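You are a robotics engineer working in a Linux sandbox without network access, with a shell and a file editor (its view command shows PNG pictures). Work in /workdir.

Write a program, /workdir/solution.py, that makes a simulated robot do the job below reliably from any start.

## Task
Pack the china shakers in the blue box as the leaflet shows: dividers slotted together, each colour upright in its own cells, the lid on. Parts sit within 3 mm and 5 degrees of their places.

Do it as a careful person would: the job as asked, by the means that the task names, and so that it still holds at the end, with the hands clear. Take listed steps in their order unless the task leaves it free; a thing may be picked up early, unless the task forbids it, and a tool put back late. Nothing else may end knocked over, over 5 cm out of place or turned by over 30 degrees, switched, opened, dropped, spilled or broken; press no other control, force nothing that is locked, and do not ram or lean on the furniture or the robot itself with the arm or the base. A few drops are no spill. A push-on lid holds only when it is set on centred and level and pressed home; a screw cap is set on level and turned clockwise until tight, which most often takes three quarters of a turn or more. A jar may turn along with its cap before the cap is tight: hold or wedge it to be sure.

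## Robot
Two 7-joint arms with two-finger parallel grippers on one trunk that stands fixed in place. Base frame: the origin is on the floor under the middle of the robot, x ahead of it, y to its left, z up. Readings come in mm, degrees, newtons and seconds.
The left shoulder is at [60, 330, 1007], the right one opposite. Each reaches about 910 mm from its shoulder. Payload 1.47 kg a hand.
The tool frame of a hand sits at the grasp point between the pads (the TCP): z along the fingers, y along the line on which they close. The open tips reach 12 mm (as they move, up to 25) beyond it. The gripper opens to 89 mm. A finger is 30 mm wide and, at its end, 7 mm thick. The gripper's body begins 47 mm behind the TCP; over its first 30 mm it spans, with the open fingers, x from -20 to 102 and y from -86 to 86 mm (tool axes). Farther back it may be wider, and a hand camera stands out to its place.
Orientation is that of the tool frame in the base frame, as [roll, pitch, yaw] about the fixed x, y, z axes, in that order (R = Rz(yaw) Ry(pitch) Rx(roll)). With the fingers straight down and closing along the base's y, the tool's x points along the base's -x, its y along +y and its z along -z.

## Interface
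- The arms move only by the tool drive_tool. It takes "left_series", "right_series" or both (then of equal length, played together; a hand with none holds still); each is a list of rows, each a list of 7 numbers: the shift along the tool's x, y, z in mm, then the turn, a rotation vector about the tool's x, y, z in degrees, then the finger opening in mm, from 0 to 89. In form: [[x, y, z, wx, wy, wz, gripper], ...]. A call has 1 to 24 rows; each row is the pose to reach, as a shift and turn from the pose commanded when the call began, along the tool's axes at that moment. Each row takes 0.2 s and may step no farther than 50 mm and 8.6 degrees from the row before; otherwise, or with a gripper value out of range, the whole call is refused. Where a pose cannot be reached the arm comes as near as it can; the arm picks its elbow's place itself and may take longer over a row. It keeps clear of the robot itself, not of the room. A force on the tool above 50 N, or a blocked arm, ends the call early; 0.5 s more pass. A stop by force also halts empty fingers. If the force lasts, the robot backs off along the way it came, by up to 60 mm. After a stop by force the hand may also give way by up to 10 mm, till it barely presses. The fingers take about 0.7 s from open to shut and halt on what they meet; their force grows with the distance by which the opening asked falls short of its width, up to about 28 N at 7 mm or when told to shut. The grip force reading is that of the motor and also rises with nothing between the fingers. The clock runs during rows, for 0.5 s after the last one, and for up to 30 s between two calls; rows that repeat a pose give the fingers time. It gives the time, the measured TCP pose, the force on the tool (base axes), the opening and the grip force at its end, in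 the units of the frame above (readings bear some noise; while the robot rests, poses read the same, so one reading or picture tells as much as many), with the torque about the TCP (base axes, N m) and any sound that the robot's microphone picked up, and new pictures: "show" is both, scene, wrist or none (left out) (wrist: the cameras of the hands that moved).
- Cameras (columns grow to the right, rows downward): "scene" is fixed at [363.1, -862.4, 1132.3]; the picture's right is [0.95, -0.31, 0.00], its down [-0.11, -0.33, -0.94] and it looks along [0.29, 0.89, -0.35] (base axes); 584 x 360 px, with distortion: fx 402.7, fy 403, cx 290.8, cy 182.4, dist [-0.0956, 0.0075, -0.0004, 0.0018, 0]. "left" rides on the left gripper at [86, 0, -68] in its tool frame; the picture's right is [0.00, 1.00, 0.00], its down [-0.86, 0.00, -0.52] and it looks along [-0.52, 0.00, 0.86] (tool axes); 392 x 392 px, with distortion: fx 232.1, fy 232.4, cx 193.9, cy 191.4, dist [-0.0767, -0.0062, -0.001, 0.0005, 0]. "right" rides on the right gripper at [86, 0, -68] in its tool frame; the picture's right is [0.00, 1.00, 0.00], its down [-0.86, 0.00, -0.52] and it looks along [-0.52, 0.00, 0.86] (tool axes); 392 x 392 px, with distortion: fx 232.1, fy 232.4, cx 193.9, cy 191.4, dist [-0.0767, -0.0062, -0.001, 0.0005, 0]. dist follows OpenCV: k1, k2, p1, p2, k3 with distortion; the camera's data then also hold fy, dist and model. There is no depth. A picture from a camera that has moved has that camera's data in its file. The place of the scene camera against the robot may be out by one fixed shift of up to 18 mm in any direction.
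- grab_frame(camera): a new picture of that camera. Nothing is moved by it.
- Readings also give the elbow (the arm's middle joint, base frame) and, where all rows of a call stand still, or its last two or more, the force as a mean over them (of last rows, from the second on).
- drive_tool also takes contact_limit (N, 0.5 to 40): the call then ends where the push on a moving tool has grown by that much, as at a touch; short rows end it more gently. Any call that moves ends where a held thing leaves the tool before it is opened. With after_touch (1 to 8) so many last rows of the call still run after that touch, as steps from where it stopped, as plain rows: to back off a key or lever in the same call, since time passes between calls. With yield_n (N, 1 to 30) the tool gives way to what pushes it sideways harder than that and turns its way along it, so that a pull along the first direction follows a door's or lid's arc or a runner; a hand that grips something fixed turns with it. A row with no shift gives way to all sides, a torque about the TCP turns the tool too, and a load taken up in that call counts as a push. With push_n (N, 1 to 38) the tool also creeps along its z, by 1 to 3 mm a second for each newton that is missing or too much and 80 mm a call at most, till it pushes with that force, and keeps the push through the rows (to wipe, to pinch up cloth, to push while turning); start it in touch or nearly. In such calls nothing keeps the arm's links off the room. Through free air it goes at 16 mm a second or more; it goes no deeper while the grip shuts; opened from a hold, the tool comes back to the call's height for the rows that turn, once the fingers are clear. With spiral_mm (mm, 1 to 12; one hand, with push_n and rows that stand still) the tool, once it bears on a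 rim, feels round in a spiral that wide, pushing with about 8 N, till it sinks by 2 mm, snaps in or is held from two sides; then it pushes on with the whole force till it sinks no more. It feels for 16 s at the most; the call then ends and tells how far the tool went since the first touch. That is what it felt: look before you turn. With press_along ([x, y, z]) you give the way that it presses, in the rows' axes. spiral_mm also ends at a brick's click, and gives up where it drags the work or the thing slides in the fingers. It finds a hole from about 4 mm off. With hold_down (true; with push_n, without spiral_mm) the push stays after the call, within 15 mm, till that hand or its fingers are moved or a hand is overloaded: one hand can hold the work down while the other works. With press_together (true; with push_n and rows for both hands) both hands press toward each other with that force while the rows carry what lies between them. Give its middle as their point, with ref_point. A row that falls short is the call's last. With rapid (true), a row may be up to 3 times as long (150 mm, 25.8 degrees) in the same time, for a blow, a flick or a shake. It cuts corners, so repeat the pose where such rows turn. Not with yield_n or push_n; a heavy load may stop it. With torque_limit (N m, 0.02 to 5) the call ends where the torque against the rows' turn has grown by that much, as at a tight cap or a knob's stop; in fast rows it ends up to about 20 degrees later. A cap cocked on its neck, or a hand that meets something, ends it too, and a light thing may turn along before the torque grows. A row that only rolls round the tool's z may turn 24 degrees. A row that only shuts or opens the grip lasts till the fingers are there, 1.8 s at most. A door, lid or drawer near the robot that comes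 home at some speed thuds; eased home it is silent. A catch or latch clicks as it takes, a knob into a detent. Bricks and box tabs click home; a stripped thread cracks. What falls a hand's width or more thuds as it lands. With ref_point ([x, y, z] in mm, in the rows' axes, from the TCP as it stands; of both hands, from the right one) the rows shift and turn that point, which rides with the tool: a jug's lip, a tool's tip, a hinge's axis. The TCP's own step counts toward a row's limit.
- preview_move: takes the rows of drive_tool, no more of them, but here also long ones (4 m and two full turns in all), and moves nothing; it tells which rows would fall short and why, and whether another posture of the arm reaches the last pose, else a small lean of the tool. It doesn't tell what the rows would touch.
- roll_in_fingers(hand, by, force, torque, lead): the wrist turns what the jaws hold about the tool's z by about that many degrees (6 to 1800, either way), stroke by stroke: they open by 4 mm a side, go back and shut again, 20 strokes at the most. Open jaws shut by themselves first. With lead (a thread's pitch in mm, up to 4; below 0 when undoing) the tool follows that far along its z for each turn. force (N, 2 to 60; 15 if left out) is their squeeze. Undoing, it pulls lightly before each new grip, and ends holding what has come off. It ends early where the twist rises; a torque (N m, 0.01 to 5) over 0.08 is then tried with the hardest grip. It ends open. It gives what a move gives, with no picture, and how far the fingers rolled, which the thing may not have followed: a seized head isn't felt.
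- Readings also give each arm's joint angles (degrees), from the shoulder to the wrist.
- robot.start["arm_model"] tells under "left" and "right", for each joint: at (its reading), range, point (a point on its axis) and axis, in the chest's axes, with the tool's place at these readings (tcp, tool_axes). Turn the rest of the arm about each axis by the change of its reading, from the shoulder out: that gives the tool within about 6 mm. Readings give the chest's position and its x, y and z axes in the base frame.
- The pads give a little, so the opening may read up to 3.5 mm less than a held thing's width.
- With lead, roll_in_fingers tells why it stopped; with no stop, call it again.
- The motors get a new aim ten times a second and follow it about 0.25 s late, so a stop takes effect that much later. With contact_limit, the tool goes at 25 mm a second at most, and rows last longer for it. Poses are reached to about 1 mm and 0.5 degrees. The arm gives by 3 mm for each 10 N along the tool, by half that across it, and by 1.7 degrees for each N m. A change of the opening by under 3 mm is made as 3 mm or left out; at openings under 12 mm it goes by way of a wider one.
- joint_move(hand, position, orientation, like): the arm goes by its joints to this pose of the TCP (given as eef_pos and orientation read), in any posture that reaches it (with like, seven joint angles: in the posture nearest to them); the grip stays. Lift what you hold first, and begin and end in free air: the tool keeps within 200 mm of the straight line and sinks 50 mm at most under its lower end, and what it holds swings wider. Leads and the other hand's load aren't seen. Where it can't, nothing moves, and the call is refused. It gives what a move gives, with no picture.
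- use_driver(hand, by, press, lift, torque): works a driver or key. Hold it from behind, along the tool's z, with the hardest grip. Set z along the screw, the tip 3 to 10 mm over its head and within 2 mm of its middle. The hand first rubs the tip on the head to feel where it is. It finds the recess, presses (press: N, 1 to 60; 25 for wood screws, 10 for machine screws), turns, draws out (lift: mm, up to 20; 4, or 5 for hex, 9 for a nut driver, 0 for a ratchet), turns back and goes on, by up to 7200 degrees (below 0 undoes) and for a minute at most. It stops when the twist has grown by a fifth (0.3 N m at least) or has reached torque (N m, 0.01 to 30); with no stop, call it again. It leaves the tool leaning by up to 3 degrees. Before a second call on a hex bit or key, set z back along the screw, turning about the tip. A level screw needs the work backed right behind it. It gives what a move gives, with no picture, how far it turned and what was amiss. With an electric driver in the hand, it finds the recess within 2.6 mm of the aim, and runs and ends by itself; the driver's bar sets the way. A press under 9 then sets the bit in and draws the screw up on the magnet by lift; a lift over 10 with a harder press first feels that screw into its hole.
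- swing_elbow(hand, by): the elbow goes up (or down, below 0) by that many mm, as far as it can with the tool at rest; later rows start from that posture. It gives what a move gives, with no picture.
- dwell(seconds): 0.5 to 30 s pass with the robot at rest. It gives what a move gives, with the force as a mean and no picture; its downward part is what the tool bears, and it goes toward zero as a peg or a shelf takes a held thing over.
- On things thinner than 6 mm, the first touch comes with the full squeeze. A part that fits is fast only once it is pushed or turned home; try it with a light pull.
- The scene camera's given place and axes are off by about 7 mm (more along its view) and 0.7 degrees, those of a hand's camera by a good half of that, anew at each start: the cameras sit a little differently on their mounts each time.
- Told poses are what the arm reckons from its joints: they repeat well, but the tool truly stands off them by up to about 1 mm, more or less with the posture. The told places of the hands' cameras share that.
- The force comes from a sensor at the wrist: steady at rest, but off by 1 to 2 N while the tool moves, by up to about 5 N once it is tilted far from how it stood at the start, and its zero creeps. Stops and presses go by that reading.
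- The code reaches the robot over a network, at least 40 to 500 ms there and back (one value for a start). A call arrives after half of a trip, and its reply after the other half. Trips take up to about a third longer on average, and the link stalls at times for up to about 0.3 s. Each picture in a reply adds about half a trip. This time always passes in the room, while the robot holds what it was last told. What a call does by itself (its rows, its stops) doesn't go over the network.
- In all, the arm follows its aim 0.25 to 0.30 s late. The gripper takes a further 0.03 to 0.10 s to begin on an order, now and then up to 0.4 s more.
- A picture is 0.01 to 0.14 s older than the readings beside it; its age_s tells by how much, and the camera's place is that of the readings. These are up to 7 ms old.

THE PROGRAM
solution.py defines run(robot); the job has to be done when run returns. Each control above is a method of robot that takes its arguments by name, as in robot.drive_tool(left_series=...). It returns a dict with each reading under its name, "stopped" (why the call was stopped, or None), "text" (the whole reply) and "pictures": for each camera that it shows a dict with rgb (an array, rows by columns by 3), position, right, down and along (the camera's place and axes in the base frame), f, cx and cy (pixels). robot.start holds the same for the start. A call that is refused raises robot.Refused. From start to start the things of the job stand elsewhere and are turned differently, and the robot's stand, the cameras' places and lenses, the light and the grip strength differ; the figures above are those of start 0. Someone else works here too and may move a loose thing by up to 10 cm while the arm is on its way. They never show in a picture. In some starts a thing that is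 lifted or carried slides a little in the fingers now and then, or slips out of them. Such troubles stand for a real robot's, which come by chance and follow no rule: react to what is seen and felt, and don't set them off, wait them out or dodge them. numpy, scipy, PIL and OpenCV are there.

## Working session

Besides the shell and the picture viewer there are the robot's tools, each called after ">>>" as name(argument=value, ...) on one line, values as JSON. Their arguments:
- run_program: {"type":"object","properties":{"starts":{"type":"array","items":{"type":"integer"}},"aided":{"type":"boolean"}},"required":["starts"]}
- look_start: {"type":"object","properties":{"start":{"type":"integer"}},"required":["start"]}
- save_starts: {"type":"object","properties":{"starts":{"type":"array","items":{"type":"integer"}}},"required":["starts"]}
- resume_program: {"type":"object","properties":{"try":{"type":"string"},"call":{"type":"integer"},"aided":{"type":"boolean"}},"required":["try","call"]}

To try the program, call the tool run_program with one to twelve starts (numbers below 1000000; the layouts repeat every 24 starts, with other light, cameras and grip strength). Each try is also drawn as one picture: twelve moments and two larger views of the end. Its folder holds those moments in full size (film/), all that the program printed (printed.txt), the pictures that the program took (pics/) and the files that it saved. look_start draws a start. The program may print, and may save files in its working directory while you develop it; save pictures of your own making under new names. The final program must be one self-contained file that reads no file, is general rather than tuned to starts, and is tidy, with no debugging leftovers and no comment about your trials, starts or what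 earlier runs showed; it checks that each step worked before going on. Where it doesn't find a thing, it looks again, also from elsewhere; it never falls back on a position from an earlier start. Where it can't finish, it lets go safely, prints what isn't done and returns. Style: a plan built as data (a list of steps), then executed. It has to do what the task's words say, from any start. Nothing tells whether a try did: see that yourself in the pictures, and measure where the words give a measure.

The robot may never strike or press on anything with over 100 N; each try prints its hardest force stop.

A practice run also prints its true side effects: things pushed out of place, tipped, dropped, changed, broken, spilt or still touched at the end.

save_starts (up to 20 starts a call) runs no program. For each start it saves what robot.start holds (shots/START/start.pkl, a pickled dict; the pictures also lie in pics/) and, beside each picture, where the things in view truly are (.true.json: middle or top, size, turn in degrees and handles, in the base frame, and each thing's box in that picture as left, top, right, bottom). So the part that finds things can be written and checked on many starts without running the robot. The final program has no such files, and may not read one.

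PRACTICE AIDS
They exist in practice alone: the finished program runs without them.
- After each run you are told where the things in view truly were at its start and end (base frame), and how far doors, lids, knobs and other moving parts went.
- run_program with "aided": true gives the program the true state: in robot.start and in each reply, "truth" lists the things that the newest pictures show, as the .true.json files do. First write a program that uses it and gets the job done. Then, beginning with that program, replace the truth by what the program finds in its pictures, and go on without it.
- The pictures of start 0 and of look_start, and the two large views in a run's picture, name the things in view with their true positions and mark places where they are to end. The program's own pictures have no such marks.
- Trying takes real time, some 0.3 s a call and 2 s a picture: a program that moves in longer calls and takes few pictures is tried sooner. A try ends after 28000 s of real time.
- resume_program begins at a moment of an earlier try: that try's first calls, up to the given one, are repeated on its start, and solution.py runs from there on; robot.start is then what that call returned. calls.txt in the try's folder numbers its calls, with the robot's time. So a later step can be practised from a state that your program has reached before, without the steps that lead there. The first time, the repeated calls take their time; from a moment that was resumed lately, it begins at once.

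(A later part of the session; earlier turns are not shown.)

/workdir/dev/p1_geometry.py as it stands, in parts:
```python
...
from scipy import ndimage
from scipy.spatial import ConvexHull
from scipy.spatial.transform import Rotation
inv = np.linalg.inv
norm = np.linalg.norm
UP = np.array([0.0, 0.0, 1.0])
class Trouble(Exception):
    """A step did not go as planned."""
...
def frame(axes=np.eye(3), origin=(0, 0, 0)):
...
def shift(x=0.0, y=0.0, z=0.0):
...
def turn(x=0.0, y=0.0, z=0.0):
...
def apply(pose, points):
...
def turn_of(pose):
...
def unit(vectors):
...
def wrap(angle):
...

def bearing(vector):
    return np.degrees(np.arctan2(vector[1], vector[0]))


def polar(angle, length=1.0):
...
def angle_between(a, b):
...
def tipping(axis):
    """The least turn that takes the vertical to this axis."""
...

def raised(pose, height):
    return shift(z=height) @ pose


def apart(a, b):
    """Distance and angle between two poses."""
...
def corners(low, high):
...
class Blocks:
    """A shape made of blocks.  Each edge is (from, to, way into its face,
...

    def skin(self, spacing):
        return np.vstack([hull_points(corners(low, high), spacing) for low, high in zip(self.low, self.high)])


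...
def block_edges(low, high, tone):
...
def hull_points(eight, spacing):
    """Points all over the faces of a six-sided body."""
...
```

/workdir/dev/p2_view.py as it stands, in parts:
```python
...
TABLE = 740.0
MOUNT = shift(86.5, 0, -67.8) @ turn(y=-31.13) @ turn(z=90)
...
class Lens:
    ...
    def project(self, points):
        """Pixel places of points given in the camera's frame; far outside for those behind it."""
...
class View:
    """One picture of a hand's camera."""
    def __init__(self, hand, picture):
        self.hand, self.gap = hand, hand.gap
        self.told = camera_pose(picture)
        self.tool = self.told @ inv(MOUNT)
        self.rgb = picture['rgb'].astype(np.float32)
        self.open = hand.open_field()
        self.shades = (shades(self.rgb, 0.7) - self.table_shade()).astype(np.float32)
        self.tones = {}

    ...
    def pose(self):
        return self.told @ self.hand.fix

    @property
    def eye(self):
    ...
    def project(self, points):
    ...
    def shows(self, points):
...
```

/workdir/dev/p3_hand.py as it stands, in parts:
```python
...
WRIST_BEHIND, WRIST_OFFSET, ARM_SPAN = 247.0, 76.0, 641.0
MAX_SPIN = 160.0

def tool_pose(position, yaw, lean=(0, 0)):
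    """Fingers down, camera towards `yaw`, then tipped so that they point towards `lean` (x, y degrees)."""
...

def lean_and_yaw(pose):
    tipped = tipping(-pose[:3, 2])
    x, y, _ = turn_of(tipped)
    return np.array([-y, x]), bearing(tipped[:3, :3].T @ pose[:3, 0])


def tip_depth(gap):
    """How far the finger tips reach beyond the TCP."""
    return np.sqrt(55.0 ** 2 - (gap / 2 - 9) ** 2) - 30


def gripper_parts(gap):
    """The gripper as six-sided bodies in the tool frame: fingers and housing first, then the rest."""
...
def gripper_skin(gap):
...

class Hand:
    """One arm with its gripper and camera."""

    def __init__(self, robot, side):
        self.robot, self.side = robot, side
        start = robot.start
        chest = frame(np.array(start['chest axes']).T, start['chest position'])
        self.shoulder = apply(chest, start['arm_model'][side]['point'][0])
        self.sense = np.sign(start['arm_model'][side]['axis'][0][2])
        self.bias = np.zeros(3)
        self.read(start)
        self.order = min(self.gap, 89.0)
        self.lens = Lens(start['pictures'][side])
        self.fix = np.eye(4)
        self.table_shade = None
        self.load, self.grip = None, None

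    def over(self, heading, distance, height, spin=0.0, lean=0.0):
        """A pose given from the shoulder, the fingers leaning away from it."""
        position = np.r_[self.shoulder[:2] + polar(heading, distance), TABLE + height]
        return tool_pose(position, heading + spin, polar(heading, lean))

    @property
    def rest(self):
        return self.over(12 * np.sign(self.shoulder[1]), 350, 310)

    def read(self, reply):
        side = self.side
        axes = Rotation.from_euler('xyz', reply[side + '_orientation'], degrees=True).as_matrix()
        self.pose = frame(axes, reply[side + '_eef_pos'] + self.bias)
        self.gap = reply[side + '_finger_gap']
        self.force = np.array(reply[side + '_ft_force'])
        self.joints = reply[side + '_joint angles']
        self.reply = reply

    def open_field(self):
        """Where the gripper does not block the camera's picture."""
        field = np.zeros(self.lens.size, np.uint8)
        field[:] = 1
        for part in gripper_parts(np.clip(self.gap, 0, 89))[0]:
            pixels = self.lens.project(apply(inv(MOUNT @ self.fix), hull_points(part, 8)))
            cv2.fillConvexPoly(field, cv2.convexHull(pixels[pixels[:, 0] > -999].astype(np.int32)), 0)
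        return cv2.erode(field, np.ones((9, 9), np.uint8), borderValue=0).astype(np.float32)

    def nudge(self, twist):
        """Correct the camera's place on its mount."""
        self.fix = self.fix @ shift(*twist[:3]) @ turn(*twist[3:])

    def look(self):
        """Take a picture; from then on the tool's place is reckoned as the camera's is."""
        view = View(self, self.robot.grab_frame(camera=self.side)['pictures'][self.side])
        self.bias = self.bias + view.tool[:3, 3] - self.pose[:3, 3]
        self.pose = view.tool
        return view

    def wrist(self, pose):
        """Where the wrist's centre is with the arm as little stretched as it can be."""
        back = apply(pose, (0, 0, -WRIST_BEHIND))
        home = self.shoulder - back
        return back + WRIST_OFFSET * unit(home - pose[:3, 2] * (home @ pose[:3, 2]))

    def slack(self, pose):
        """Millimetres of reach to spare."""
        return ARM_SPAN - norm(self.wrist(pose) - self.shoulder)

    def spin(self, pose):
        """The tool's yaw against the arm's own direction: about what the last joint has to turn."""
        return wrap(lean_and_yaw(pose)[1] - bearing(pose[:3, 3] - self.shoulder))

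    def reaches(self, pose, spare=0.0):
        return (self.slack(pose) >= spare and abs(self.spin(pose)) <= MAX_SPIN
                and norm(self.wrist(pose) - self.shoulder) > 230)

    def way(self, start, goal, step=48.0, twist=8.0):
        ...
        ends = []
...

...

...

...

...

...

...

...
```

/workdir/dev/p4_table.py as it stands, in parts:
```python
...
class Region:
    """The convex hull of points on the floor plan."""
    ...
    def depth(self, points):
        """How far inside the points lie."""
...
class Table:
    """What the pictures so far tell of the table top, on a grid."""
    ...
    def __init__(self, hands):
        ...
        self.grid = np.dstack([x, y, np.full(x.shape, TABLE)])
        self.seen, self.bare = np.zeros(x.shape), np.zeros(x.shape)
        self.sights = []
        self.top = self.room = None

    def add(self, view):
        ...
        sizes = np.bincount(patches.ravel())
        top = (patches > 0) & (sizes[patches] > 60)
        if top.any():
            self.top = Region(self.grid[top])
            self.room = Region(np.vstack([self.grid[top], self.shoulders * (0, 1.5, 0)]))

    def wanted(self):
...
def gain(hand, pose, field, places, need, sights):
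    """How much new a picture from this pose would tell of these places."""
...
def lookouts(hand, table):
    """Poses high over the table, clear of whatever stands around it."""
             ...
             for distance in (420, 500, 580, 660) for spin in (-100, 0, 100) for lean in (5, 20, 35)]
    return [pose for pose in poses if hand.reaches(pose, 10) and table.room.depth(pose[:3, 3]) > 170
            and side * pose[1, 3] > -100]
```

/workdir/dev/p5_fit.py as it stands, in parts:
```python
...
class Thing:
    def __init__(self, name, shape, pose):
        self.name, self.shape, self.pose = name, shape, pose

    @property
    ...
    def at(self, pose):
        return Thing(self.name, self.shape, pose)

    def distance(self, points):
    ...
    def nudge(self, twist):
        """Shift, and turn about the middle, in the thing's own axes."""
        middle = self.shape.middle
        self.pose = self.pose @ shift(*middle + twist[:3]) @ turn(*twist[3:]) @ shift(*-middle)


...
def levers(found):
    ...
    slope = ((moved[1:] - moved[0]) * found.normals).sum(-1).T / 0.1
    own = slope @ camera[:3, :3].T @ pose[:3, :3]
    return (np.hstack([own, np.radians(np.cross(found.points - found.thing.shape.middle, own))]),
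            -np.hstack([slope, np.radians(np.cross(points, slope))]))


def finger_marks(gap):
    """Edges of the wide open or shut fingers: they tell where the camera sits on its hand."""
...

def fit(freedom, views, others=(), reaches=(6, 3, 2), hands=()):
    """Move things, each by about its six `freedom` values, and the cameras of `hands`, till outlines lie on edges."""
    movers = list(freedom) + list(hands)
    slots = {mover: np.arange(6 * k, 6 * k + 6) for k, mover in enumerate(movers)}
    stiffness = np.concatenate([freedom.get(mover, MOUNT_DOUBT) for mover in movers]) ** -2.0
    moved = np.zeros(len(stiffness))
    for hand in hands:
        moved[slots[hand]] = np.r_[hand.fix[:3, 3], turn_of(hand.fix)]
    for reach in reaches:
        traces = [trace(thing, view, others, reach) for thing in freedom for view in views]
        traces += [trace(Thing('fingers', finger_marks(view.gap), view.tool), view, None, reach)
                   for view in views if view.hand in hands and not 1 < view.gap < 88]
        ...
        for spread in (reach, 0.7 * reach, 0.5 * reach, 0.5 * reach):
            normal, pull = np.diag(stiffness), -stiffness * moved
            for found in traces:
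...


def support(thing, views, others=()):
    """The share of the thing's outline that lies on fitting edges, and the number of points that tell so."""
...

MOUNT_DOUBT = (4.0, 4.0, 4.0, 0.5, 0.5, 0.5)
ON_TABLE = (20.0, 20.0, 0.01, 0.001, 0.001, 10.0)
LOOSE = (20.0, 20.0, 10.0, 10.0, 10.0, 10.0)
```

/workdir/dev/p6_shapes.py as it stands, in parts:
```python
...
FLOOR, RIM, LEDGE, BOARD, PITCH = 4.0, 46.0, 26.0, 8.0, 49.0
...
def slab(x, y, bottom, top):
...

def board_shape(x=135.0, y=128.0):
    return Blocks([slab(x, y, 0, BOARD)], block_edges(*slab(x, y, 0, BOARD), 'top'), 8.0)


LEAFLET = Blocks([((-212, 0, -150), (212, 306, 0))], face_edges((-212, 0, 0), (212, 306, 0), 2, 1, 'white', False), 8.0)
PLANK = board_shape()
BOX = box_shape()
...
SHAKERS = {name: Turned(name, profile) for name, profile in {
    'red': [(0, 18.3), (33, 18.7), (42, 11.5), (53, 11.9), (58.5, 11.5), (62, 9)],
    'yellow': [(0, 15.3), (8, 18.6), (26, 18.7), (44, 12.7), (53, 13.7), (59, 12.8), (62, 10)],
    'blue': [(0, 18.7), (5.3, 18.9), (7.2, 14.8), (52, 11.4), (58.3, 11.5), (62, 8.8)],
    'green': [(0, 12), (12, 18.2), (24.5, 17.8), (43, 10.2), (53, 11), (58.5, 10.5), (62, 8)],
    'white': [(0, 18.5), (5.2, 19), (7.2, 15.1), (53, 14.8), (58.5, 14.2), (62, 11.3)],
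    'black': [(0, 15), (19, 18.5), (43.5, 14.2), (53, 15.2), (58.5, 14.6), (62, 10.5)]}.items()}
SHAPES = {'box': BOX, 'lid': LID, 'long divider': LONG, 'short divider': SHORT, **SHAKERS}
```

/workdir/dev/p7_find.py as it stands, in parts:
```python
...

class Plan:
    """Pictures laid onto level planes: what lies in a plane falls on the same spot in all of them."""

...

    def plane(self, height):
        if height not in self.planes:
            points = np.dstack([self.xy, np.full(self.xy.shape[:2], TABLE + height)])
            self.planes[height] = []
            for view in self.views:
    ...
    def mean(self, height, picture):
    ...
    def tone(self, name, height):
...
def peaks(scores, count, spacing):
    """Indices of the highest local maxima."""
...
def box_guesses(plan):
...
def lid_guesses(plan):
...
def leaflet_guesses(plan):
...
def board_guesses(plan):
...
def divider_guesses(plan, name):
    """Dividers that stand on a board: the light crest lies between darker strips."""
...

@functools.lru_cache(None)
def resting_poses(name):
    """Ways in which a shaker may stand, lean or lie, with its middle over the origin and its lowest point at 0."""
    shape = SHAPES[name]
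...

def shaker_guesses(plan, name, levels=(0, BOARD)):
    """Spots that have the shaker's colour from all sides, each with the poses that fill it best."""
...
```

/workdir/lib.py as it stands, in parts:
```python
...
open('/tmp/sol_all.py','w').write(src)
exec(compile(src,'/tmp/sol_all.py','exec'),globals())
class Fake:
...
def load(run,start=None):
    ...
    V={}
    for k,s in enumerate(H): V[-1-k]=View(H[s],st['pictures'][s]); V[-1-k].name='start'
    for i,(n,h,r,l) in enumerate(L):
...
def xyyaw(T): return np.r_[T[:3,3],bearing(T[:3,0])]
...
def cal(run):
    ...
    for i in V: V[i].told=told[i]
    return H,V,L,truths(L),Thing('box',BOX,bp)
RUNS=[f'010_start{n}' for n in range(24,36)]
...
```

View /workdir/v/a.png

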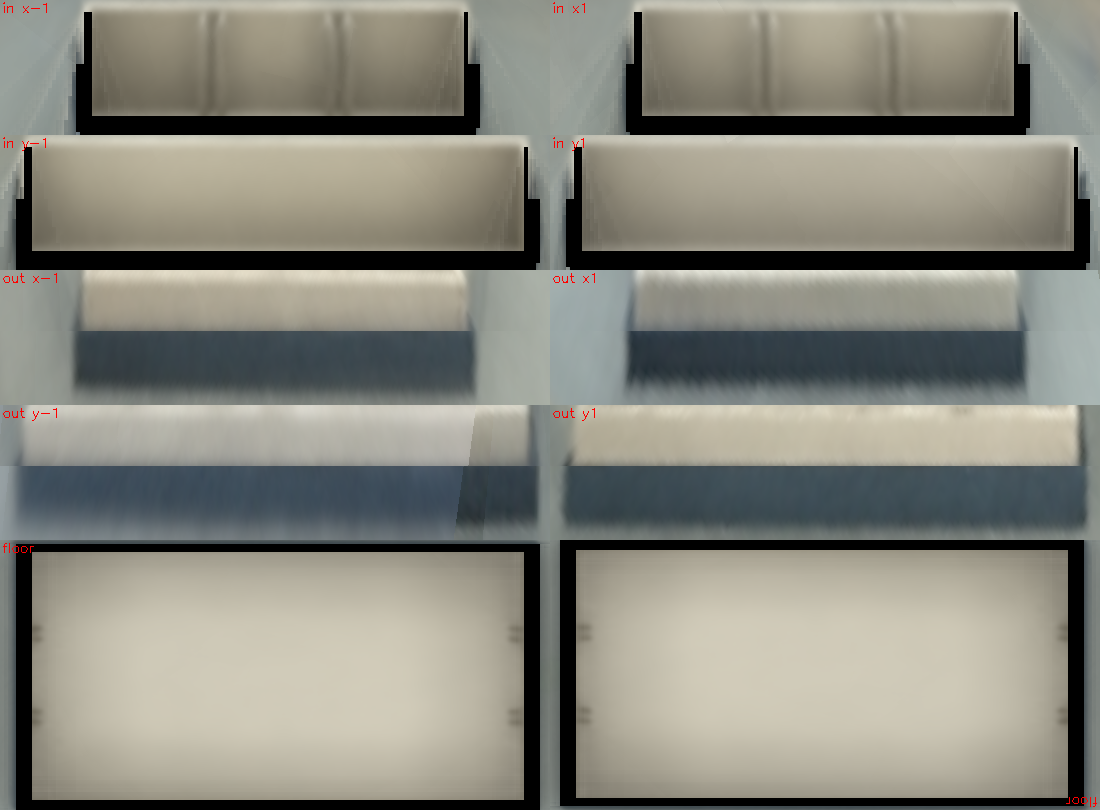

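```bash
cd /workdir; python - <<'E'
def sub(f,*pairs):
    s=open(f).read()
    for a,b in pairs:
        assert s.count(a)==1,(f,a,s.count(a))
        s=s.replace(a,b)
    open(f,'w').write(s)
sub('dev/p1_geometry.py',
("""def bearing(vector):
    return np.degrees(np.arctan2(vector[1], vector[0]))""","""def bearing(vectors):
    return np.degrees(np.arctan2(vectors[..., 1], vectors[..., 0]))"""),
("""def raised(pose, height):""","""def about(point, motion):
    return shift(*point) @ motion @ shift(*-point)


def raised(pose, height):"""),
("""    def skin(self, spacing):
        return np.vstack([hull""","""    @functools.lru_cache(None)
    def skin(self, spacing):
        return np.vstack([hull"""),
("""    def skin(self, spacing):
        heights""","""    @functools.lru_cache(None)
    def skin(self, spacing):
        heights"""))
sub('dev/p2_view.py',
("""        self.tool = self.told @ inv(MOUNT)
""",""),
("""        return self.told @ self.hand.fix
""","""        return shift(*self.hand.offset) @ self.told @ self.hand.fix

    @property
    def tool(self):
        return shift(*self.hand.offset) @ self.told @ inv(MOUNT)
"""))
sub('dev/p5_fit.py',
("""        self.name, self.shape, self.pose = name, shape, pose
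""","""        self.name, self.shape, self.pose = name, shape or SHAPES[name], pose
        self.packed = False
"""),
("def __init__(self, name, shape, pose):","def __init__(self, name, pose, shape=None):"),
("        return Thing(self.name, self.shape, pose)\n","""        return Thing(self.name, pose, self.shape)

    def skin(self, spacing=8):
        return apply(self.pose, self.shape.skin(spacing))
"""),
('''        """Shift, and turn about the middle, in the thing's own axes."""
        middle = self.shape.middle
        self.pose = self.pose @ shift(*middle + twist[:3]) @ turn(*twist[3:]) @ shift(*-middle)
''','''        self.pose = shift(*twist[:3]) @ about(self.middle, turn(*twist[3:])) @ self.pose
'''),
("""    own = slope @ camera[:3, :3].T @ pose[:3, :3]
    return (np.hstack([own, np.radians(np.cross(found.points - found.thing.shape.middle, own))]),
            -np.hstack([slope, np.radians(np.cross(points, slope))]))""",
"""    own = slope @ camera[:3, :3].T
    return (np.hstack([own, np.radians(np.cross(apply(pose, found.points) - found.thing.middle, own))]),
            -np.hstack([slope, np.radians(np.cross(points, slope)), own * (found.thing.name != 'fingers')]))"""),
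("Thing('fingers', finger_marks(view.gap), view.tool)","Thing('fingers', view.tool, finger_marks(view.gap))"),
('''def fit(freedom, views, others=(), reaches=(6, 3, 2), hands=()):
    """Move things, each by about its six `freedom` values, and the cameras of `hands`, till outlines lie on edges."""
    movers = list(freedom) + list(hands)
    slots = {mover: np.arange(6 * k, 6 * k + 6) for k, mover in enumerate(movers)}
    stiffness = np.concatenate([freedom.get(mover, MOUNT_DOUBT) for mover in movers]) ** -2.0
    moved = np.zeros(len(stiffness))
    for hand in hands:
        moved[slots[hand]] = np.r_[hand.fix[:3, 3], turn_of(hand.fix)]
''','''def doubt(shifts, turns, axes=np.eye(3)):
    """The stiffness of a pose that may be out by about so many mm along, and degrees about, the axes."""
    return block_diag(*[axes @ np.diag(np.array(sizes, float) ** -2) @ axes.T for sizes in (shifts, turns)])


ON_TABLE = doubt((20, 20, 0.5), (0.01, 0.01, 10))
LEVEL = doubt((10, 10, 5), (0.01, 0.01, 5))
LOOSE = doubt((20, 20, 10), (10, 10, 10))
AT_REST = doubt((5, 5, 0.7), (0.5, 0.5, 3))
CAMERA = block_diag(doubt((4, 4, 4), (0.5, 0.5, 0.5)), np.eye(3) / 1.5 ** 2)


def fit(freedom, views, others=(), reaches=(6, 3, 2), hands=()):
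    """Move things, each as its doubt allows, and the cameras of `hands`, till outlines lie on edges."""
    movers = {**freedom, **{hand: CAMERA for hand in hands}}
    stiffness = block_diag(*movers.values())
    ends = np.cumsum([len(block) for block in movers.values()])
    slots = {mover: np.arange(end - len(movers[mover]), end) for mover, end in zip(movers, ends)}
    moved = np.zeros(len(stiffness))
    for hand in hands:
        moved[slots[hand]] = np.r_[hand.fix[:3, 3], turn_of(hand.fix), hand.offset]
'''),
("normal, pull = np.diag(stiffness), -stiffness * moved","normal, pull = stiffness.copy(), -stiffness @ moved"),
("""

MOUNT_DOUBT = (4.0, 4.0, 4.0, 0.5, 0.5, 0.5)
ON_TABLE = (20.0, 20.0, 0.01, 0.001, 0.001, 10.0)
LOOSE = (20.0, 20.0, 10.0, 10.0, 10.0, 10.0)
""",""))
sub('dev/p1_geometry.py',("from scipy.spatial import ConvexHull","from scipy.linalg import block_diag\nfrom scipy.spatial import ConvexHull"))
sub('dev/p6_shapes.py',('''def board_shape(x=135.0, y=128.0):
    return Blocks([slab(x, y, 0, BOARD)], block_edges(*slab(x, y, 0, BOARD), 'top'), 8.0)


''',''),("PLANK = board_shape()","PLANK = Blocks([slab(133.3, 129.4, 0, BOARD)], block_edges(*slab(133.3, 129.4, 0, BOARD), 'top'), 8.0)"),
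("SHAPES = {'box': BOX,","SHAPES = {'leaflet': LEAFLET, 'board': PLANK, 'box': BOX,"))
s=open('dev/p7_find.py').read()
i=s.index("def shaker_guesses")
s=s[:i]+'''def shaker_guesses(plan, name, free):
    """Free spots that have the shaker's colour from all sides, each with the poses that fill it best."""
    shape = SHAPES[name]
    volume = np.dstack([plan.tone(name, height) for height in LAYERS]) * free
    cell = np.array([plan.step, plan.step, LAYERS[1]])
    near, wide = (ndimage.gaussian_filter(volume, np.array(size) / cell) for size in ((8, 8, 8), (25, 25, 8)))
    skin = shape.skin(15)
    inner, outer = (shape.middle + (skin - shape.middle) * scale for scale in ((0.7, 0.7, 0.85), (1.4, 1.4, 1.2)))
    offsets = np.array(list(itertools.product(range(-12, 13, 4), range(-12, 13, 4), (0, BOARD, RIM - 2))))
    poses, guesses = resting_poses(name), []

    def share(points, spot):
        places = (points @ poses[:, :3, :3].transpose(0, 2, 1) + poses[:, None, :3, 3])[:, None] + offsets[:, None]
        return ndimage.map_coordinates(volume, np.moveaxis(places / cell + (*spot, 0), -1, 0), order=1).mean(2)

    for spot in peaks((near - 0.7 * wide)[..., 2:-2].max(2), 6, 22 / plan.step):
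        scores = share(inner, spot) - 0.7 * share(outer, spot)
        for k in {0, *np.argsort(-scores.max(1))[:2]}:
            if scores[k].max() > 0.25:
                guesses.append(shift(*np.r_[plan.xy[spot], TABLE] + offsets[scores[k].argmax()]) @ poses[k])
    return guesses
'''
s=s.replace("class Plan:","LAYERS = np.arange(0, 105, 8)\n\n\nclass Plan:")
s=s.replace("""            points = np.dstack([self.xy, np.full(self.xy.shape[:2], TABLE + height)])
""","""            points = self.points(height)
""").replace("    def plane(self, height):","""    def points(self, height):
        return np.dstack([self.xy, np.full(self.xy.shape[:2], TABLE + height)])

    def plane(self, height):""")
open('dev/p7_find.py','w').write(s)

s=open('dev/p3_hand.py').read()
i=s.index("def lean_and_yaw"); j=s.index("def tip_depth")
s=s[:i]+'''def lean_of(pose):
    x, y, _ = turn_of(tipping(-pose[:3, 2]))
    return np.array([-y, x])


def yaw_of(poses):
    return np.degrees(np.arctan2(poses[..., 1, 0] + poses[..., 0, 1], poses[..., 0, 0] - poses[..., 1, 1]))


'''+s[j:]
i=s.index("class Hand:")
s=s[:i]+'''class Hand:
    """One arm with its gripper and camera."""

    def __init__(self, robot, side):
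        self.robot, self.side = robot, side
        start = robot.start
        chest = frame(np.array(start['chest axes']).T, start['chest position'])
        self.shoulder = apply(chest, start['arm_model'][side]['point'][0])
        self.sense = np.sign(start['arm_model'][side]['axis'][0][2])
        self.bias, self.offset, self.fix = np.zeros(3), np.zeros(3), np.eye(4)
        self.read(start)
        self.order = min(self.gap, 89.0)
        self.lens = Lens(start['pictures'][side])
        self.table_shade = None
        self.load, self.grip = None, None

    def read(self, reply):
        side = self.side
        axes = Rotation.from_euler('xyz', reply[side + '_orientation'], degrees=True).as_matrix()
        self.told = frame(axes, reply[side + '_eef_pos'] + self.bias)
        self.gap = reply[side + '_finger_gap']
        self.force = np.array(reply[side + '_ft_force'])
        self.joints = reply[side + '_joint angles']
        self.reply = reply

    @property
    def pose(self):
        return shift(*self.offset) @ self.told

    # The camera

    def open_field(self):
        """Where the gripper does not block the camera's picture."""
        field = np.ones(self.lens.size, np.uint8)
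        for part in gripper_parts(np.clip(self.gap, 0, 89))[0]:
            pixels = self.lens.project(apply(inv(MOUNT @ self.fix), hull_points(part, 8)))
            cv2.fillConvexPoly(field, cv2.convexHull(pixels[pixels[:, 0] > -999].astype(np.int32)), 0)
        return cv2.erode(field, np.ones((9, 9), np.uint8), borderValue=0).astype(np.float32)

    def nudge(self, change):
        """Correct the camera's place on its mount, and the arm's place in the room."""
        self.fix = self.fix @ shift(*change[:3]) @ turn(*change[3:6])
        self.offset = self.offset + change[6:]

    def look(self):
        """Take a picture; from then on the tool's place is reckoned as the camera's is."""
        view = View(self, self.robot.grab_frame(camera=self.side)['pictures'][self.side])
        told = view.told @ inv(MOUNT)
        self.bias, self.told = self.bias + told[:3, 3] - self.told[:3, 3], told
        if self.load:
            self.load.pose = self.pose @ self.grip
        return view

    # Reach

    def over(self, heading, distance, height, spin=0.0, lean=0.0):
        """A pose given from the shoulder, the fingers leaning away from it."""
        position = np.r_[self.shoulder[:2] + polar(heading, distance), TABLE + height]
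        return tool_pose(position, heading + spin, polar(heading, lean))

    @property
    def rest(self):
        return self.over(12 * np.sign(self.shoulder[1]), 350, 310)

    def heading(self, poses):
        return bearing(poses[..., :3, 3] - self.shoulder)

    def wrist(self, poses):
        """Where the wrist's centre is with the arm as little stretched as it can be."""
        axis = poses[..., :3, 2]
        back = poses[..., :3, 3] - WRIST_BEHIND * axis
        home = self.shoulder - back
        return back + WRIST_OFFSET * unit(home - axis * (home * axis).sum(-1, keepdims=True))

    def slack(self, poses):
        """Millimetres of reach to spare."""
        return ARM_SPAN - norm(self.wrist(poses) - self.shoulder, axis=-1)

    def spin(self, poses):
        """The tool's yaw against the arm's own direction: about what the last joint has to turn."""
        return wrap(yaw_of(poses) - self.heading(poses))

    def strain(self, poses):
        """How awkward the poses are for the arm; endless where it cannot take them."""
        slack, spin = self.slack(poses), np.abs(self.spin(poses))
        lean = np.degrees(np.arccos(np.clip(-poses[..., 2, 2], -1, 1)))
        cost = (lean / 15) ** 2 + (spin / 110) ** 4 + np.maximum(12 - slack, 0) / 4
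        return np.where((slack > -3) & (slack < ARM_SPAN - 230) & (spin < MAX_SPIN) & (lean < MAX_LEAN), cost, np.inf)

    def leant(self, pose, angle):
        """The pose with the fingers turned away from the shoulder, about their tips."""
        return about(apply(pose, (0, 0, 18)), turn(*polar(self.heading(pose) - 90, angle))) @ pose

    def eased(self, pose):
        """The pose, leant as far as it takes to reach it."""
        return next((leant for leant in (self.leant(pose, angle) for angle in range(50)) if self.slack(leant) > 0), pose)

    def aimed(self, point, spin, distance):
        """A pose from which the camera sees the point."""
        heading = bearing(point - self.shoulder)
        sight = apply(MOUNT, distance * unit(np.array([0, -0.2, 1])))
        for lean, back in [(lean, 0) for lean in range(12, 41, 4)] + [(40, back) for back in range(20, 400, 20)]:
            pose = tool_pose((0, 0, 0), heading + spin, polar(heading, lean))
            pose = shift(*-polar(heading, back)) @ shift(*point - apply(pose, sight)) @ pose
            if self.slack(pose) > 10:
                break
        return pose

    def skin(self, pose, gap):
        """Points all over the gripper and the wrist."""
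        ball = unit(hull_points(corners((-1, -1, -1), (1, 1, 1)), 1))
        return np.vstack([apply(pose, gripper_skin(round(gap))), self.wrist(pose) + 60 * ball])

    # Moving

    def way(self, start, goal, step=48.0, twist=8.0):
        """Poses along a straight line, turning the way that the last joint allows."""
        ends = [np.r_[pose[:3, 3], lean_of(pose), self.spin(pose) + self.heading(pose)] for pose in (start, goal)]
        change = ends[1] - ends[0]
        if abs(wrap(change[5])) < 20:
            change[5] = wrap(change[5])
        count = int(np.ceil(max(norm(change[:3]) / step, norm(change[3:]) / twist, 1)))
        states = ends[0] + np.outer(np.arange(1, count + 1) / count, change)
        return [tool_pose(state[:3], state[5], state[3:5]) for state in states]

    def route(self, goals, step=48.0):
        """Poses by way of the goals, with a halt at each so that no corner is cut."""
        return [pose for a, b in zip([self.pose, *goals], goals) for pose in self.way(a, b, step) + [b]]

    def rows(self, start, poses):
        steps = [inv(start) @ pose for pose in poses]
        return [[float(value) for value in (*step[:3, 3], *turn_of(step), self.order)] for step in steps]

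    def drive(self, poses, **options):
        """Play the poses; tells why the arm was stopped, if it was."""
        start = self.pose
        while poses:
            count = min(len(poses), 24)
            while count > 1 and max(apart(start, pose)[1] for pose in poses[:count]) > 165:
                count -= 1
            self.read(self.robot.drive_tool(**{self.side + '_series': self.rows(start, poses[:count])}, **options))
            if self.reply['stopped']:
                return self.reply['stopped']
            start, poses = poses[count - 1], poses[count:]
            if poses and (apart(start, self.pose)[0] > 10 or apart(start, self.pose)[1] > 5):
                return 'fell short'
        return None

    def move(self, *goals, step=48.0, **options):
        """Go by way of the goals, and check the arrival."""
        stopped = self.drive(self.route(goals, step), **options)
        distance, angle = apart(self.pose, goals[-1])
        if stopped or distance > 6 or angle > 3:
            raise Trouble(f'the {self.side} hand did not arrive ({stopped or f"{distance:.0f} mm, {angle:.0f} degrees off"})')

    def open_to(self, gap):
        self.order = float(gap)
        self.drive([self.pose])

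    def repose(self, goal):
        """Go to a pose by the joints, into the plain elbow-up posture."""
        like = [self.sense * self.heading(goal), 10, 0, 95, 0, 75, -self.sense * self.spin(goal)]
        angles = Rotation.from_matrix(goal[:3, :3]).as_euler('xyz', degrees=True)
        self.read(self.robot.joint_move(hand=self.side, position=goal[:3, 3].tolist(), orientation=angles.tolist(),
                                        like=[float(angle) for angle in like]))
'''
s=s.replace("MAX_SPIN = 160.0","MAX_SPIN, MAX_LEAN = 155.0, 61.0")
open('dev/p3_hand.py','w').write(s)
sub('dev/p4_table.py',
("""        self.seen, self.bare = np.zeros(x.shape), np.zeros(x.shape)
        self.sights = []
        self.top = self.room = None
""","""        self.cells = np.zeros(x.shape, bool)
        self.top = self.room = None
        self.renew()

    def renew(self):
        \"\"\"Forget what was seen on the table, but not where the table is.\"\"\"
        self.known = self.cells
        self.seen, self.bare = np.zeros(self.cells.shape), np.zeros(self.cells.shape)
        self.sights = [np.zeros(self.grid.shape)]
"""),
("""        top = (patches > 0) & (sizes[patches] > 60)
        if top.any():
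            self.top = Region(self.grid[top])
            self.room = Region(np.vstack([self.grid[top], self.shoulders * (0, 1.5, 0)]))
""","""        self.cells = self.known | (patches > 0) & (sizes[patches] > 60)
        if self.cells.any():
            self.top = Region(self.grid[self.cells])
            self.room = Region(np.vstack([self.grid[self.cells], self.shoulders * (0, 1.5, 0)]))
"""),
("if hand.reaches(pose, 10) and","if hand.slack(pose) > 10 and"))
E
cat > dev/p8_bench.py <<'E'


# --------------------------------------------------------------------------
# The bench: what is where, and how the hands get about
# --------------------------------------------------------------------------

COUNTS = {'box': 1, 'leaflet': 1, 'board': 2, 'lid': 1, 'short divider': 3, 'long divider': 2, **dict.fromkeys(SHAKERS, 2)}
CRUISE = TABLE + 90


class Bench:
    def __init__(self, robot):
        self.hands = [Hand(robot, side) for side in ('left', 'right')]
        self.views = [View(hand, robot.start['pictures'][hand.side]) for hand in self.hands]
        self.table = Table(self.hands)
        for view in self.views:
            self.table.add(view)
        self.things, self.clips = [], []
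        self.active = None
        self.calibrated = False

    def all(self, *names):
        return [thing for thing in self.things if thing.name in names]

    @property
    def box(self):
        return self.all('box')[0]

    @property
    def standing(self):
        """Everything that is not in a hand."""
        return [thing for thing in self.things if all(thing is not hand.load for hand in self.hands)]

    def in_box(self, thing):
        return (np.abs(apply(inv(self.box.pose), thing.middle)[:2]) < (98, 74)).all()

    def contents(self):
        return [thing for thing in self.standing if thing.packed or thing.name in SHAKERS and self.in_box(thing)]

    def place_box(self, pose):
        """Note a new place of the box, and so of all that is in it."""
        motion = pose @ inv(self.box.pose)
        for thing in self.contents() + [self.box]:
            thing.pose = motion @ thing.pose

    def clearance(self, points, skip=(), most=25.0):
        """The least distance of the points from the table and the things on it."""
        least = min(most, points[:, 2].min() - TABLE, self.table.room.depth(points).min() + 30)
        for thing in self.standing + self.clips:
            near = points[points[:, 2] < thing.middle[2] + thing.shape.radius + least]
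            near = near[norm(near - thing.middle, axis=1) < thing.shape.radius + least]
            if len(near) and thing not in skip:
                least = min(least, thing.distance(near).min())
        return least

    # Getting about

    def bulk(self, hand, pose):
        points = hand.skin(pose, max(hand.gap, hand.order))
        return np.vstack([points, hand.load.at(pose @ hand.grip).skin(12)]) if hand.load else points

    def aloft(self, hand, pose):
        """The pose, raised till the hand and its load are above all the parts."""
        for _ in range(2):
            pose = hand.eased(raised(pose, max(0, CRUISE - self.bulk(hand, pose)[:, 2].min())))
        return pose

    def travel(self, hand, goal):
        """Go up, across and down to a pose."""
        self.use(hand)
        start, end = self.aloft(hand, hand.pose), self.aloft(hand, goal)
        needed = min(self.clearance(self.bulk(hand, pose), most=12) for pose in (start, end)) - 1
        for back, rise in itertools.product((0, 60, 120), (0, 30, 80)):
            vias = [hand.eased(shift(*-polar(hand.heading(pose), back), rise) @ pose) for pose in (start, end)]
            goals = [start, *vias, end]
            across = [pose for a, b in zip(goals, goals[1:]) for pose in hand.way(a, b)]
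            if all(self.clearance(self.bulk(hand, pose)) > needed for pose in across):
                goals = [pose for pose, before in zip(goals + [goal], [hand.pose] + goals) if max(apart(pose, before)) > 0.5]
                return hand.move(*goals or [goal])
        raise Trouble(f'the {hand.side} hand has no free way')

    def use(self, hand):
        """Only one arm works at a time."""
        if self.active not in (None, hand):
            self.park(self.active)
        self.active = hand

    def park(self, hand):
        if hand.load:
            side = np.sign(hand.shoulder[1])
            places = [hand.over(side * heading, 600, 150) for heading in range(45, -30, -5)]
            self.travel(hand, next((pose for pose in places if self.table.top.depth(pose[:3, 3]) > 130), hand.rest))
        else:
            self.travel(hand, hand.rest)
            if abs(hand.joints[2]) > 25 or abs(hand.joints[4]) > 45:
                hand.repose(hand.rest)
        self.active = None

    # Looking

    def look_at(self, hand, point, spins, distance):
        """Pictures of a point from several sides, as far as there is room for them."""
        views = []
        for spin in sorted(spins, key=lambda spin: -spin * hand.spin(hand.pose)):
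            pose = self.aloft(hand, hand.aimed(point, spin, distance))
            if self.clearance(self.bulk(hand, pose)) > 15:
                self.travel(hand, pose)
                views.append(hand.look())
        return views

    def nearest_hand(self, point):
        return min(self.hands, key=lambda hand: norm(point - hand.shoulder) + 400 * bool(hand.load))

    def survey(self, least_gain):
        """Look over the table till a further picture would tell little."""
        for _ in range(24):
            wanted, options = self.table.wanted(), []
            for hand in self.hands:
                field = hand.open_field()
                options += [(gain(hand, pose, field, *wanted), hand, pose) for pose in lookouts(hand, self.table) if not hand.load]
            options = [option for option in options if option[0] > least_gain]
            if not options:
                break
            _, hand, pose = max(options, key=lambda option: option[0] * (1 if option[1] is self.active else 0.6))
            hand.order = 0.0
            self.travel(hand, pose)
            self.views.append(hand.look())
            self.table.add(self.views[-1])

    def plan_view(self, step):
        cells = self.table.grid[self.table.top.depth(self.table.grid) > -30]
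        cells = cells[norm(cells[:, None] - self.table.shoulders, axis=2).min(1) < 1000]
        return Plan(self.views, cells.min(0)[:2], cells.max(0)[:2], step)

    def views_of(self, thing, count=8):
        views = [view for view in self.views if view.shows(thing.skin(15)).mean() > 0.3]
        return sorted(views, key=lambda view: norm(view.eye - thing.middle))[:count]

    def overlaps(self, thing):
        core = thing.middle + 0.8 * (thing.skin(10) - thing.middle)
        return any((other.distance(core) < 1).mean() > 0.3 for other in self.standing)

    def missing(self, name):
        return COUNTS[name] - len(self.all(name))

    def confirm(self, name, guesses, freedom, reaches, least):
        """Fit a thing at each guess, and keep the best of those whose outline is really there."""
        found = []
        for pose in guesses:
            thing = Thing(name, pose)
            views = self.views_of(thing)
            if views and not self.overlaps(thing):
                fit({thing: freedom}, views, self.standing, reaches)
                share, count = support(thing, views, self.standing)
                found.append((share * count / (count + 20), thing))
                LOG(name, xyyaw(thing.pose).round(), round(thing.tilt), round(share, 2), count)
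        for share, thing in sorted(found, key=lambda pair: -pair[0]):
            if share > least and self.missing(name) and not self.overlaps(thing):
                self.things.append(thing)

    def calibrate(self):
        """Look at the box from three sides with each hand, and find from that how the cameras sit."""
        close = []
        for hand in sorted(self.hands, key=lambda hand: hand is not self.active):
            hand.order = 0.0
            close += self.look_at(hand, self.box.middle, (-100, 0, 100), 270)
        self.views += close
        views = [view for view in self.views if view.gap > 88 or norm(view.eye - self.box.middle) < 450 or view in close]
        fit({self.box: doubt((20, 20, 0.05), (0.1, 0.1, 10))}, views, (), (12, 8, 5, 3, 2), self.hands)
        LOG('calib', [round(support(self.box, [view])[0], 2) for view in close], [(h.offset, h.fix[:3, 3], turn_of(h.fix)) for h in self.hands])
        if any(share < 0.45 and count > 40 for share, count in (support(self.box, [view]) for view in close)):
            raise Trouble('the pictures of the box do not agree')
        self.calibrated = True

    def find_large_things(self):
        plan = self.plan_view(4.0)
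        self.confirm('box', box_guesses(plan), ON_TABLE, (10, 6, 3, 2), 0.25)
        self.confirm('leaflet', leaflet_guesses(plan), LOOSE, (10, 6, 3, 2), 0.45)
        self.confirm('board', board_guesses(plan), ON_TABLE, (8, 4, 2), 0.3)
        self.confirm('lid', lid_guesses(plan), LOOSE, (10, 6, 3, 2), 0.45)

    def find_parts(self):
        plan = self.plan_view(2.0)
        for name in ('short divider', 'long divider'):
            if self.missing(name):
                self.confirm(name, divider_guesses(plan, name), LEVEL, (3, 2), 0.45)
        plan = self.plan_view(4.0)
        points = np.stack([plan.points(height) for height in LAYERS], 2)
        free = self.table.top.depth(points) > -30
        for thing in self.standing:
            near = norm(points - thing.middle, axis=-1) < thing.shape.radius + 5
            free[near] &= thing.distance(points[near]) > (0 if thing.name == 'board' else 4)
        for name in SHAKERS:
            if self.missing(name):
                self.confirm(name, shaker_guesses(plan, name, free), LOOSE, (5, 3, 2), 0.5)
        for thing in self.standing:
            if thing.name in SHAKERS and not thing.packed:
                self.refine(thing, self.views_of(thing))

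    def refine(self, thing, views):
        """Fit a loose part anew; a shaker that nearly stands upright does so exactly."""
        fit({thing: LOOSE}, views, self.standing, (3, 2))
        if thing.name in SHAKERS:
            axis = UP if thing.tilt < 7 else thing.pose[:3, 2]
            thing.pose = shift(*thing.middle) @ turn(z=bearing(axis)) @ turn(y=angle_between(UP, axis)) @ shift(*-thing.shape.middle)
            if thing.tilt < 7:
                fit({thing: LEVEL}, views, self.standing, (2,))
E
python - <<'E'
s=open('/workdir/lib.py').read()
s=s.replace("exec(compile(src","def LOG(*a): pass\nexec(compile(src")
s=s.replace("Thing('box',BOX,bp)","Thing('box',bp)")
s+='''
def bench_of(run):
    H,V,L,T,box=cal(run); b=Bench(Fake(L[0][2])); b.hands=list(H.values()); b.views=survey(V); b.table=Table(b.hands)
    for v in b.views: b.table.add(v)
    return b,T
def tr(T,name):
    return [t for k in T if k.startswith(name) and 'box' not in k for t in T[k]]
'''
open('/workdir/lib.py','w').write(s)
E
cat > t.py <<'E'
from lib import *
import lib
for r in RUNS[int(sys.argv[1])::2]:
    b,T=bench_of(r); t=time.time(); log=[]
    lib.LOG=lambda *a: log.append(a)
    b.find_large_things(); b.find_parts()
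    print(r,round(time.time()-t),{n:b.missing(n) for n in COUNTS if b.missing(n)})
    o=[]
    for x in b.things:
        U=tr(T,x.name); sh=support(x,b.views_of(x),b.things)[0]
        if U:
            u=min(U,key=lambda u:norm(x.middle-u['centre'])); o.append(f"{x.name[:3]} {sh:.2f} {norm(x.middle-u['centre']):.0f}"+(f" {x.tilt:.0f}/{u['tilt']:.0f}" if max(x.tilt,u['tilt'])>1 else ''))
        else: o.append(f"{x.name[:3]} {sh:.2f}"+(f" {x.middle.round()} {x.tilt:.0f}" if x.name=='black' else ''))
    print('  ',' | '.join(o))
    print('   rejects',[(a[0],a[3],a[4]) for a in log if a[3]>.35 and all(norm(a[1][:2]-x.pose[:2,3])>45 for x in b.all(a[0]))])
    pickle.dump([(x.name,x.pose) for x in b.things],open(f'/tmp/things_{r}.pkl','wb'))
E
export OMP_NUM_THREADS=1 OPENBLAS_NUM_THREADS=1; time (python t.py 0 > /tmp/o0 & python t.py 1 > /tmp/o1; wait); cat /tmp/o0 /tmp/o1 | sed 's/np.float64//g'
```

```text
010_start24 28 {'red': 1}
   box 0.90 | lea 0.95 | boa 0.91 | boa 0.72 | lid 0.86 | sho 0.80 3 | sho 0.80 656 | sho 0.77 619 | lon 0.56 658 | lon 0.56 662 | red 0.81 2 | yel 0.92 3 | yel 0.77 2 | blu 0.87 2 | blu 0.83 1 | gre 0.95 2 | gre 0.93 2 | whi 0.95 3 | whi 0.93 4 | bla 0.88 [ 713. -186.  780.] 0 | bla 0.65 [ 587. -435.  761.] 86
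   rejects [('board', (0.42), 588), ('short divider', (0.72), 736), ('long divider', (0.55), 805), ('long divider', (0.56), 843), ('red', (0.39), 790), ('red', (0.4), 791), ('white', (0.42), 672), ('white', (0.67), 643), ('white', (0.57), 658), ('white', (0.43), 471), ('white', (0.49), 651), ('white', (0.47), 589), ('black', (0.5), 441), ('black', (0.57), 485), ('black', (0.42), 646), ('black', (0.39), 657), ('black', (0.51), 336), ('black', (0.44), 502), ('black', (0.45), 475), ('black', (0.46), 391), ('black', (0.38), 512)]
010_start26 36 {}
   box 0.93 | lea 0.88 | boa 0.93 | boa 0.79 | lid 0.86 | sho 0.84 1 | sho 0.84 4 | sho 0.81 610 | lon 0.81 1 | lon 0.65 611 | red 0.87 1 | red 0.87 1 | yel 0.92 1 | yel 0.88 1 | blu 0.87 0 17/17 | blu 0.79 1 | gre 0.93 1 | gre 0.92 1 | whi 0.94 1 | whi 0.90 1 | bla 0.92 [642. 245. 778.] 0 | bla 0.88 [695. 105. 778.] 0
   rejects [('leaflet', (0.38), 83), ('board', (0.45), 347), ('short divider', (0.77), 735), ('white', (0.46), 194), ('white', (0.49), 275), ('white', (0.41), 214), ('black', (0.53), 76), ('black', (0.39), 101), ('black', (0.46), 103), ('black', (0.52), 75), ('black', (0.5), 85), ('black', (0.59), 73), ('black', (0.38), 108), ('black', (0.46), 113), ('black', (0.42), 317), ('black', (0.48), 377), ('black', (0.48), 463)]
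010_start28 23 {}
   box 0.96 | lea 1.00 | boa 0.89 | boa 0.83 | lid 0.88 | sho 0.81 577 | sho 0.80 2 | sho 0.79 1 | lon 0.78 1 | lon 0.60 572 | red 0.93 1 | red 0.86 1 | yel 0.88 1 | yel 0.82 1 | blu 0.89 1 | blu 0.85 1 | gre 0.96 1 | gre 0.95 2 | whi 0.94 1 | whi 0.93 1 | bla 0.93 [ 564. -319.  779.] 0 | bla 0.89 [ 687. -168.  778.] 0
   rejects [('short divider', (0.74), 731), ('white', (0.37), 556), ('white', (0.39), 679), ('white', (0.39), 533), ('black', (0.4), 239), ('black', (0.46), 250), ('black', (0.38), 421)]
010_start30 27 {}
   box 0.92 | lea 0.87 | boa 0.88 | boa 0.79 | lid 0.87 | sho 0.85 597 | sho 0.85 2 | sho 0.83 1 | lon 0.86 2 | lon 0.66 598 | red 0.91 2 | red 0.89 2 | yel 0.91 1 | yel 0.89 1 | blu 0.96 1 18/18 | blu 0.89 1 | gre 0.97 1 | gre 0.93 2 | whi 0.94 1 | whi 0.94 1 | bla 0.89 [ 709. -186.  777.] 0 | bla 0.64 [ 565. -436.  751.] 93
   rejects [('board', (0.39), 758), ('short divider', (0.77), 701), ('short divider', (0.8), 802), ('white', (0.39), 579), ('white', (0.41), 641), ('white', (0.42), 689), ('white', (0.43), 518), ('white', (0.36), 426), ('white', (0.46), 402), ('black', (0.44), 686), ('black', (0.55), 300), ('black', (0.52), 464), ('black', (0.41), 388), ('black', (0.48), 315), ('black', (0.47), 394), ('black', (0.44), 368)]
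010_start32 23 {'long divider': 1}
   box 0.88 | lea 0.81 | boa 0.90 | boa 0.42 | lid 0.79 | sho 0.79 629 | sho 0.80 644 | sho 0.79 1 | lon 0.76 681 | red 0.96 1 | red 0.92 0 | yel 0.87 1 | yel 0.87 1 | blu 0.85 1 | blu 0.83 1 | gre 0.90 1 | gre 0.93 1 | whi 0.93 2 | whi 0.93 1 | bla 0.94 [ 686. -246.  779.] 0 | bla 0.93 [ 856. -387.  760.] 95
   rejects [('box', (0.36), 555), ('leaflet', (0.64), 234), ('leaflet', (0.41), 80), ('short divider', (0.69), 272), ('short divider', (0.78), 835), ('long divider', (0.56), 359), ('white', (0.4), 444), ('white', (0.4), 588), ('white', (0.41), 440), ('white', (0.44), 104), ('white', (0.4), 134), ('white', (0.46), 77), ('black', (0.43), 436), ('black', (0.42), 632), ('black', (0.47), 292), ('black', (0.4), 318), ('black', (0.41), 332), ('black', (0.49), 322), ('black', (0.44), 515), ('black', (0.43), 534)]
010_start34 26 {}
   box 0.98 | lea 0.98 | boa 0.89 | boa 0.84 | lid 0.91 | sho 0.88 1 | sho 0.88 577 | sho 0.85 1 | lon 0.83 1 | lon 0.64 580 | red 0.94 1 | red 0.89 1 17/16 | yel 0.90 1 | yel 0.86 1 | blu 0.89 1 | blu 0.87 1 | gre 0.98 1 | gre 0.98 1 | whi 0.95 2 | whi 0.94 3 13/15 | bla 0.94 [ 708. -186.  779.] 0 | bla 0.85 [ 579. -318.  779.] 0
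   rejects [('board', (0.42), 561), ('short divider', (0.77), 700), ('long divider', (0.63), 759), ('white', (0.41), 508), ('white', (0.43), 713), ('white', (0.41), 492), ('white', (0.39), 609), ('white', (0.4), 689), ('white', (0.39), 632), ('white', (0.37), 665), ('black', (0.52), 300), ('black', (0.54), 459), ('black', (0.54), 501), ('black', (0.47), 323), ('black', (0.51), 459), ('black', (0.52), 456), ('black', (0.41), 230), ('black', (0.52), 421), ('black', (0.43), 371), ('black', (0.37), 87)]
010_start25 28 {}
   box 0.95 | lea 0.96 | boa 0.90 | boa 0.73 | lid 0.86 | sho 0.80 583 | sho 0.77 4 | sho 0.73 2 | lon 0.75 3 | lon 0.57 573 | red 0.86 1 | red 0.79 1 | yel 0.91 2 | yel 0.80 1 | blu 0.90 1 97/97 | blu 0.89 2 | gre 0.96 1 | gre 0.94 1 | whi 0.98 1 | whi 0.94 2 | bla 0.92 [ 709. -186.  778.] 0 | bla 0.91 [ 558. -346.  778.] 0
   rejects [('board', (0.39), 591), ('long divider', (0.55), 819), ('blue', (0.56), 862), ('white', (0.4), 365), ('white', (0.44), 544), ('white', (0.48), 624), ('white', (0.36), 461), ('white', (0.59), 568), ('white', (0.61), 573), ('white', (0.37), 517), ('white', (0.42), 705), ('white', (0.57), 298), ('white', (0.5), 393), ('black', (0.44), 323), ('black', (0.45), 499), ('black', (0.46), 361), ('black', (0.38), 369), ('black', (0.43), 371)]
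010_start27 26 {}
   box 0.92 | lea 0.98 | boa 0.93 | boa 0.78 | lid 0.87 | sho 0.84 1 | sho 0.83 1 | sho 0.82 1 | lon 0.83 2 | lon 0.82 1 | red 0.93 2 | red 0.91 1 | yel 0.94 1 | yel 0.92 1 | blu 0.93 1 15/16 | blu 0.88 2 | gre 0.97 1 | gre 0.99 1 | whi 0.94 1 | whi 0.96 1 | bla 0.89 [ 688. -192.  778.] 0 | bla 0.88 [ 582. -431.  758.] 93
   rejects [('board', (0.5), 624), ('short divider', (0.8), 747), ('short divider', (0.8), 750), ('short divider', (0.76), 774), ('short divider', (0.79), 765), ('white', (0.41), 553), ('white', (0.4), 656), ('white', (0.47), 549), ('white', (0.62), 179), ('white', (0.56), 162), ('black', (0.46), 274), ('black', (0.49), 442), ('black', (0.39), 349), ('black', (0.49), 252), ('black', (0.48), 501), ('black', (0.49), 403), ('black', (0.46), 291), ('black', (0.52), 455), ('black', (0.44), 450)]
010_start29 26 {}
   box 0.92 | lea 0.97 | boa 0.84 | boa 0.82 | lid 0.87 | sho 0.86 1 | sho 0.84 1 | sho 0.82 0 | lon 0.82 2 | lon 0.73 1 | red 0.89 1 | red 0.89 2 | yel 0.85 1 | yel 0.77 0 | blu 0.85 1 | blu 0.86 2 | gre 0.96 1 | gre 0.88 1 | whi 0.93 2 | whi 0.91 2 | bla 0.95 [ 697. -325.  777.] 0 | bla 0.84 [ 569. -321.  778.] 0
   rejects [('short divider', (0.69), 835), ('short divider', (0.7), 831), ('short divider', (0.76), 871), ('white', (0.39), 514), ('white', (0.38), 614), ('white', (0.44), 607), ('white', (0.46), 727), ('white', (0.37), 728), ('black', (0.47), 343), ('black', (0.5), 444), ('black', (0.51), 464), ('black', (0.36), 666), ('black', (0.4), 306), ('black', (0.51), 497)]
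010_start31 25 {}
   box 0.95 | lea 0.93 | boa 0.86 | boa 0.51 | lid 0.86 | sho 0.84 1 | sho 0.82 1 | sho 0.81 1 | lon 0.79 4 | lon 0.67 2 | red 0.90 1 | red 0.88 2 | yel 0.88 1 | yel 0.82 1 | blu 0.82 0 | blu 0.77 1 | gre 0.95 2 | gre 0.91 1 | whi 0.93 1 | whi 0.93 2 | bla 0.93 [ 551. -331.  779.] 0 | bla 0.90 [ 708. -186.  779.] 0
   rejects [('board', (0.45), 731), ('short divider', (0.63), 814), ('short divider', (0.71), 775), ('short divider', (0.65), 804), ('white', (0.36), 586), ('white', (0.37), 782), ('white', (0.55), 723), ('white', (0.37), 573), ('white', (0.65), 461), ('white', (0.55), 245), ('white', (0.63), 209), ('white', (0.44), 186), ('white', (0.41), 206), ('black', (0.4), 380)]
010_start33 26 {}
   box 0.90 | lea 0.96 | boa 0.89 | boa 0.84 | lid 0.82 | sho 0.77 3 | sho 0.76 620 | sho 0.73 1 | lon 0.73 1 | lon 0.57 612 | red 0.92 2 | red 0.78 1 | yel 0.89 1 | yel 0.88 1 | blu 0.94 1 15/15 | blu 0.84 1 98/97 | gre 0.92 2 | gre 0.89 0 | whi 0.92 1 | whi 0.94 0 | bla 0.90 [ 704. -208.  778.] 0 | bla 0.89 [ 566. -330.  777.] 0
   rejects [('short divider', (0.69), 853), ('short divider', (0.72), 845), ('blue', (0.56), 761), ('white', (0.48), 600), ('white', (0.54), 659), ('white', (0.37), 499), ('white', (0.55), 362), ('white', (0.46), 331), ('black', (0.48), 601), ('black', (0.41), 694), ('black', (0.45), 344), ('black', (0.43), 444), ('black', (0.51), 513), ('black', (0.44), 340), ('black', (0.52), 481), ('black', (0.41), 381), ('black', (0.46), 305), ('black', (0.51), 474), ('black', (0.43), 361)]
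010_start35 26 {}
   box 0.95 | lea 0.91 | boa 0.94 | boa 0.82 | lid 0.89 | sho 0.85 612 | sho 0.84 1 | sho 0.82 1 | lon 0.80 1 | lon 0.62 612 | red 0.86 1 | red 0.74 1 90/90 | yel 0.92 1 | yel 0.87 1 | blu 0.89 1 | blu 0.85 1 | gre 0.95 1 | gre 0.90 1 103/102 | whi 0.97 1 91/94 | whi 0.90 1 | bla 0.91 [ 628. -391.  759.] 97 | bla 0.90 [ 708. -136.  778.] 0
   rejects [('short divider', (0.82), 622), ('red', (0.48), 808), ('white', (0.69), 249), ('white', (0.44), 648), ('white', (0.43), 689), ('white', (0.43), 431), ('white', (0.43), 405), ('white', (0.51), 66), ('white', (0.44), 71), ('black', (0.45), 103), ('black', (0.66), 101), ('black', (0.59), 99), ('black', (0.56), 249), ('black', (0.52), 370), ('black', (0.56), 414)]
real	2m50.310s
user	5m30.:00s
sys	0m2.675s
```

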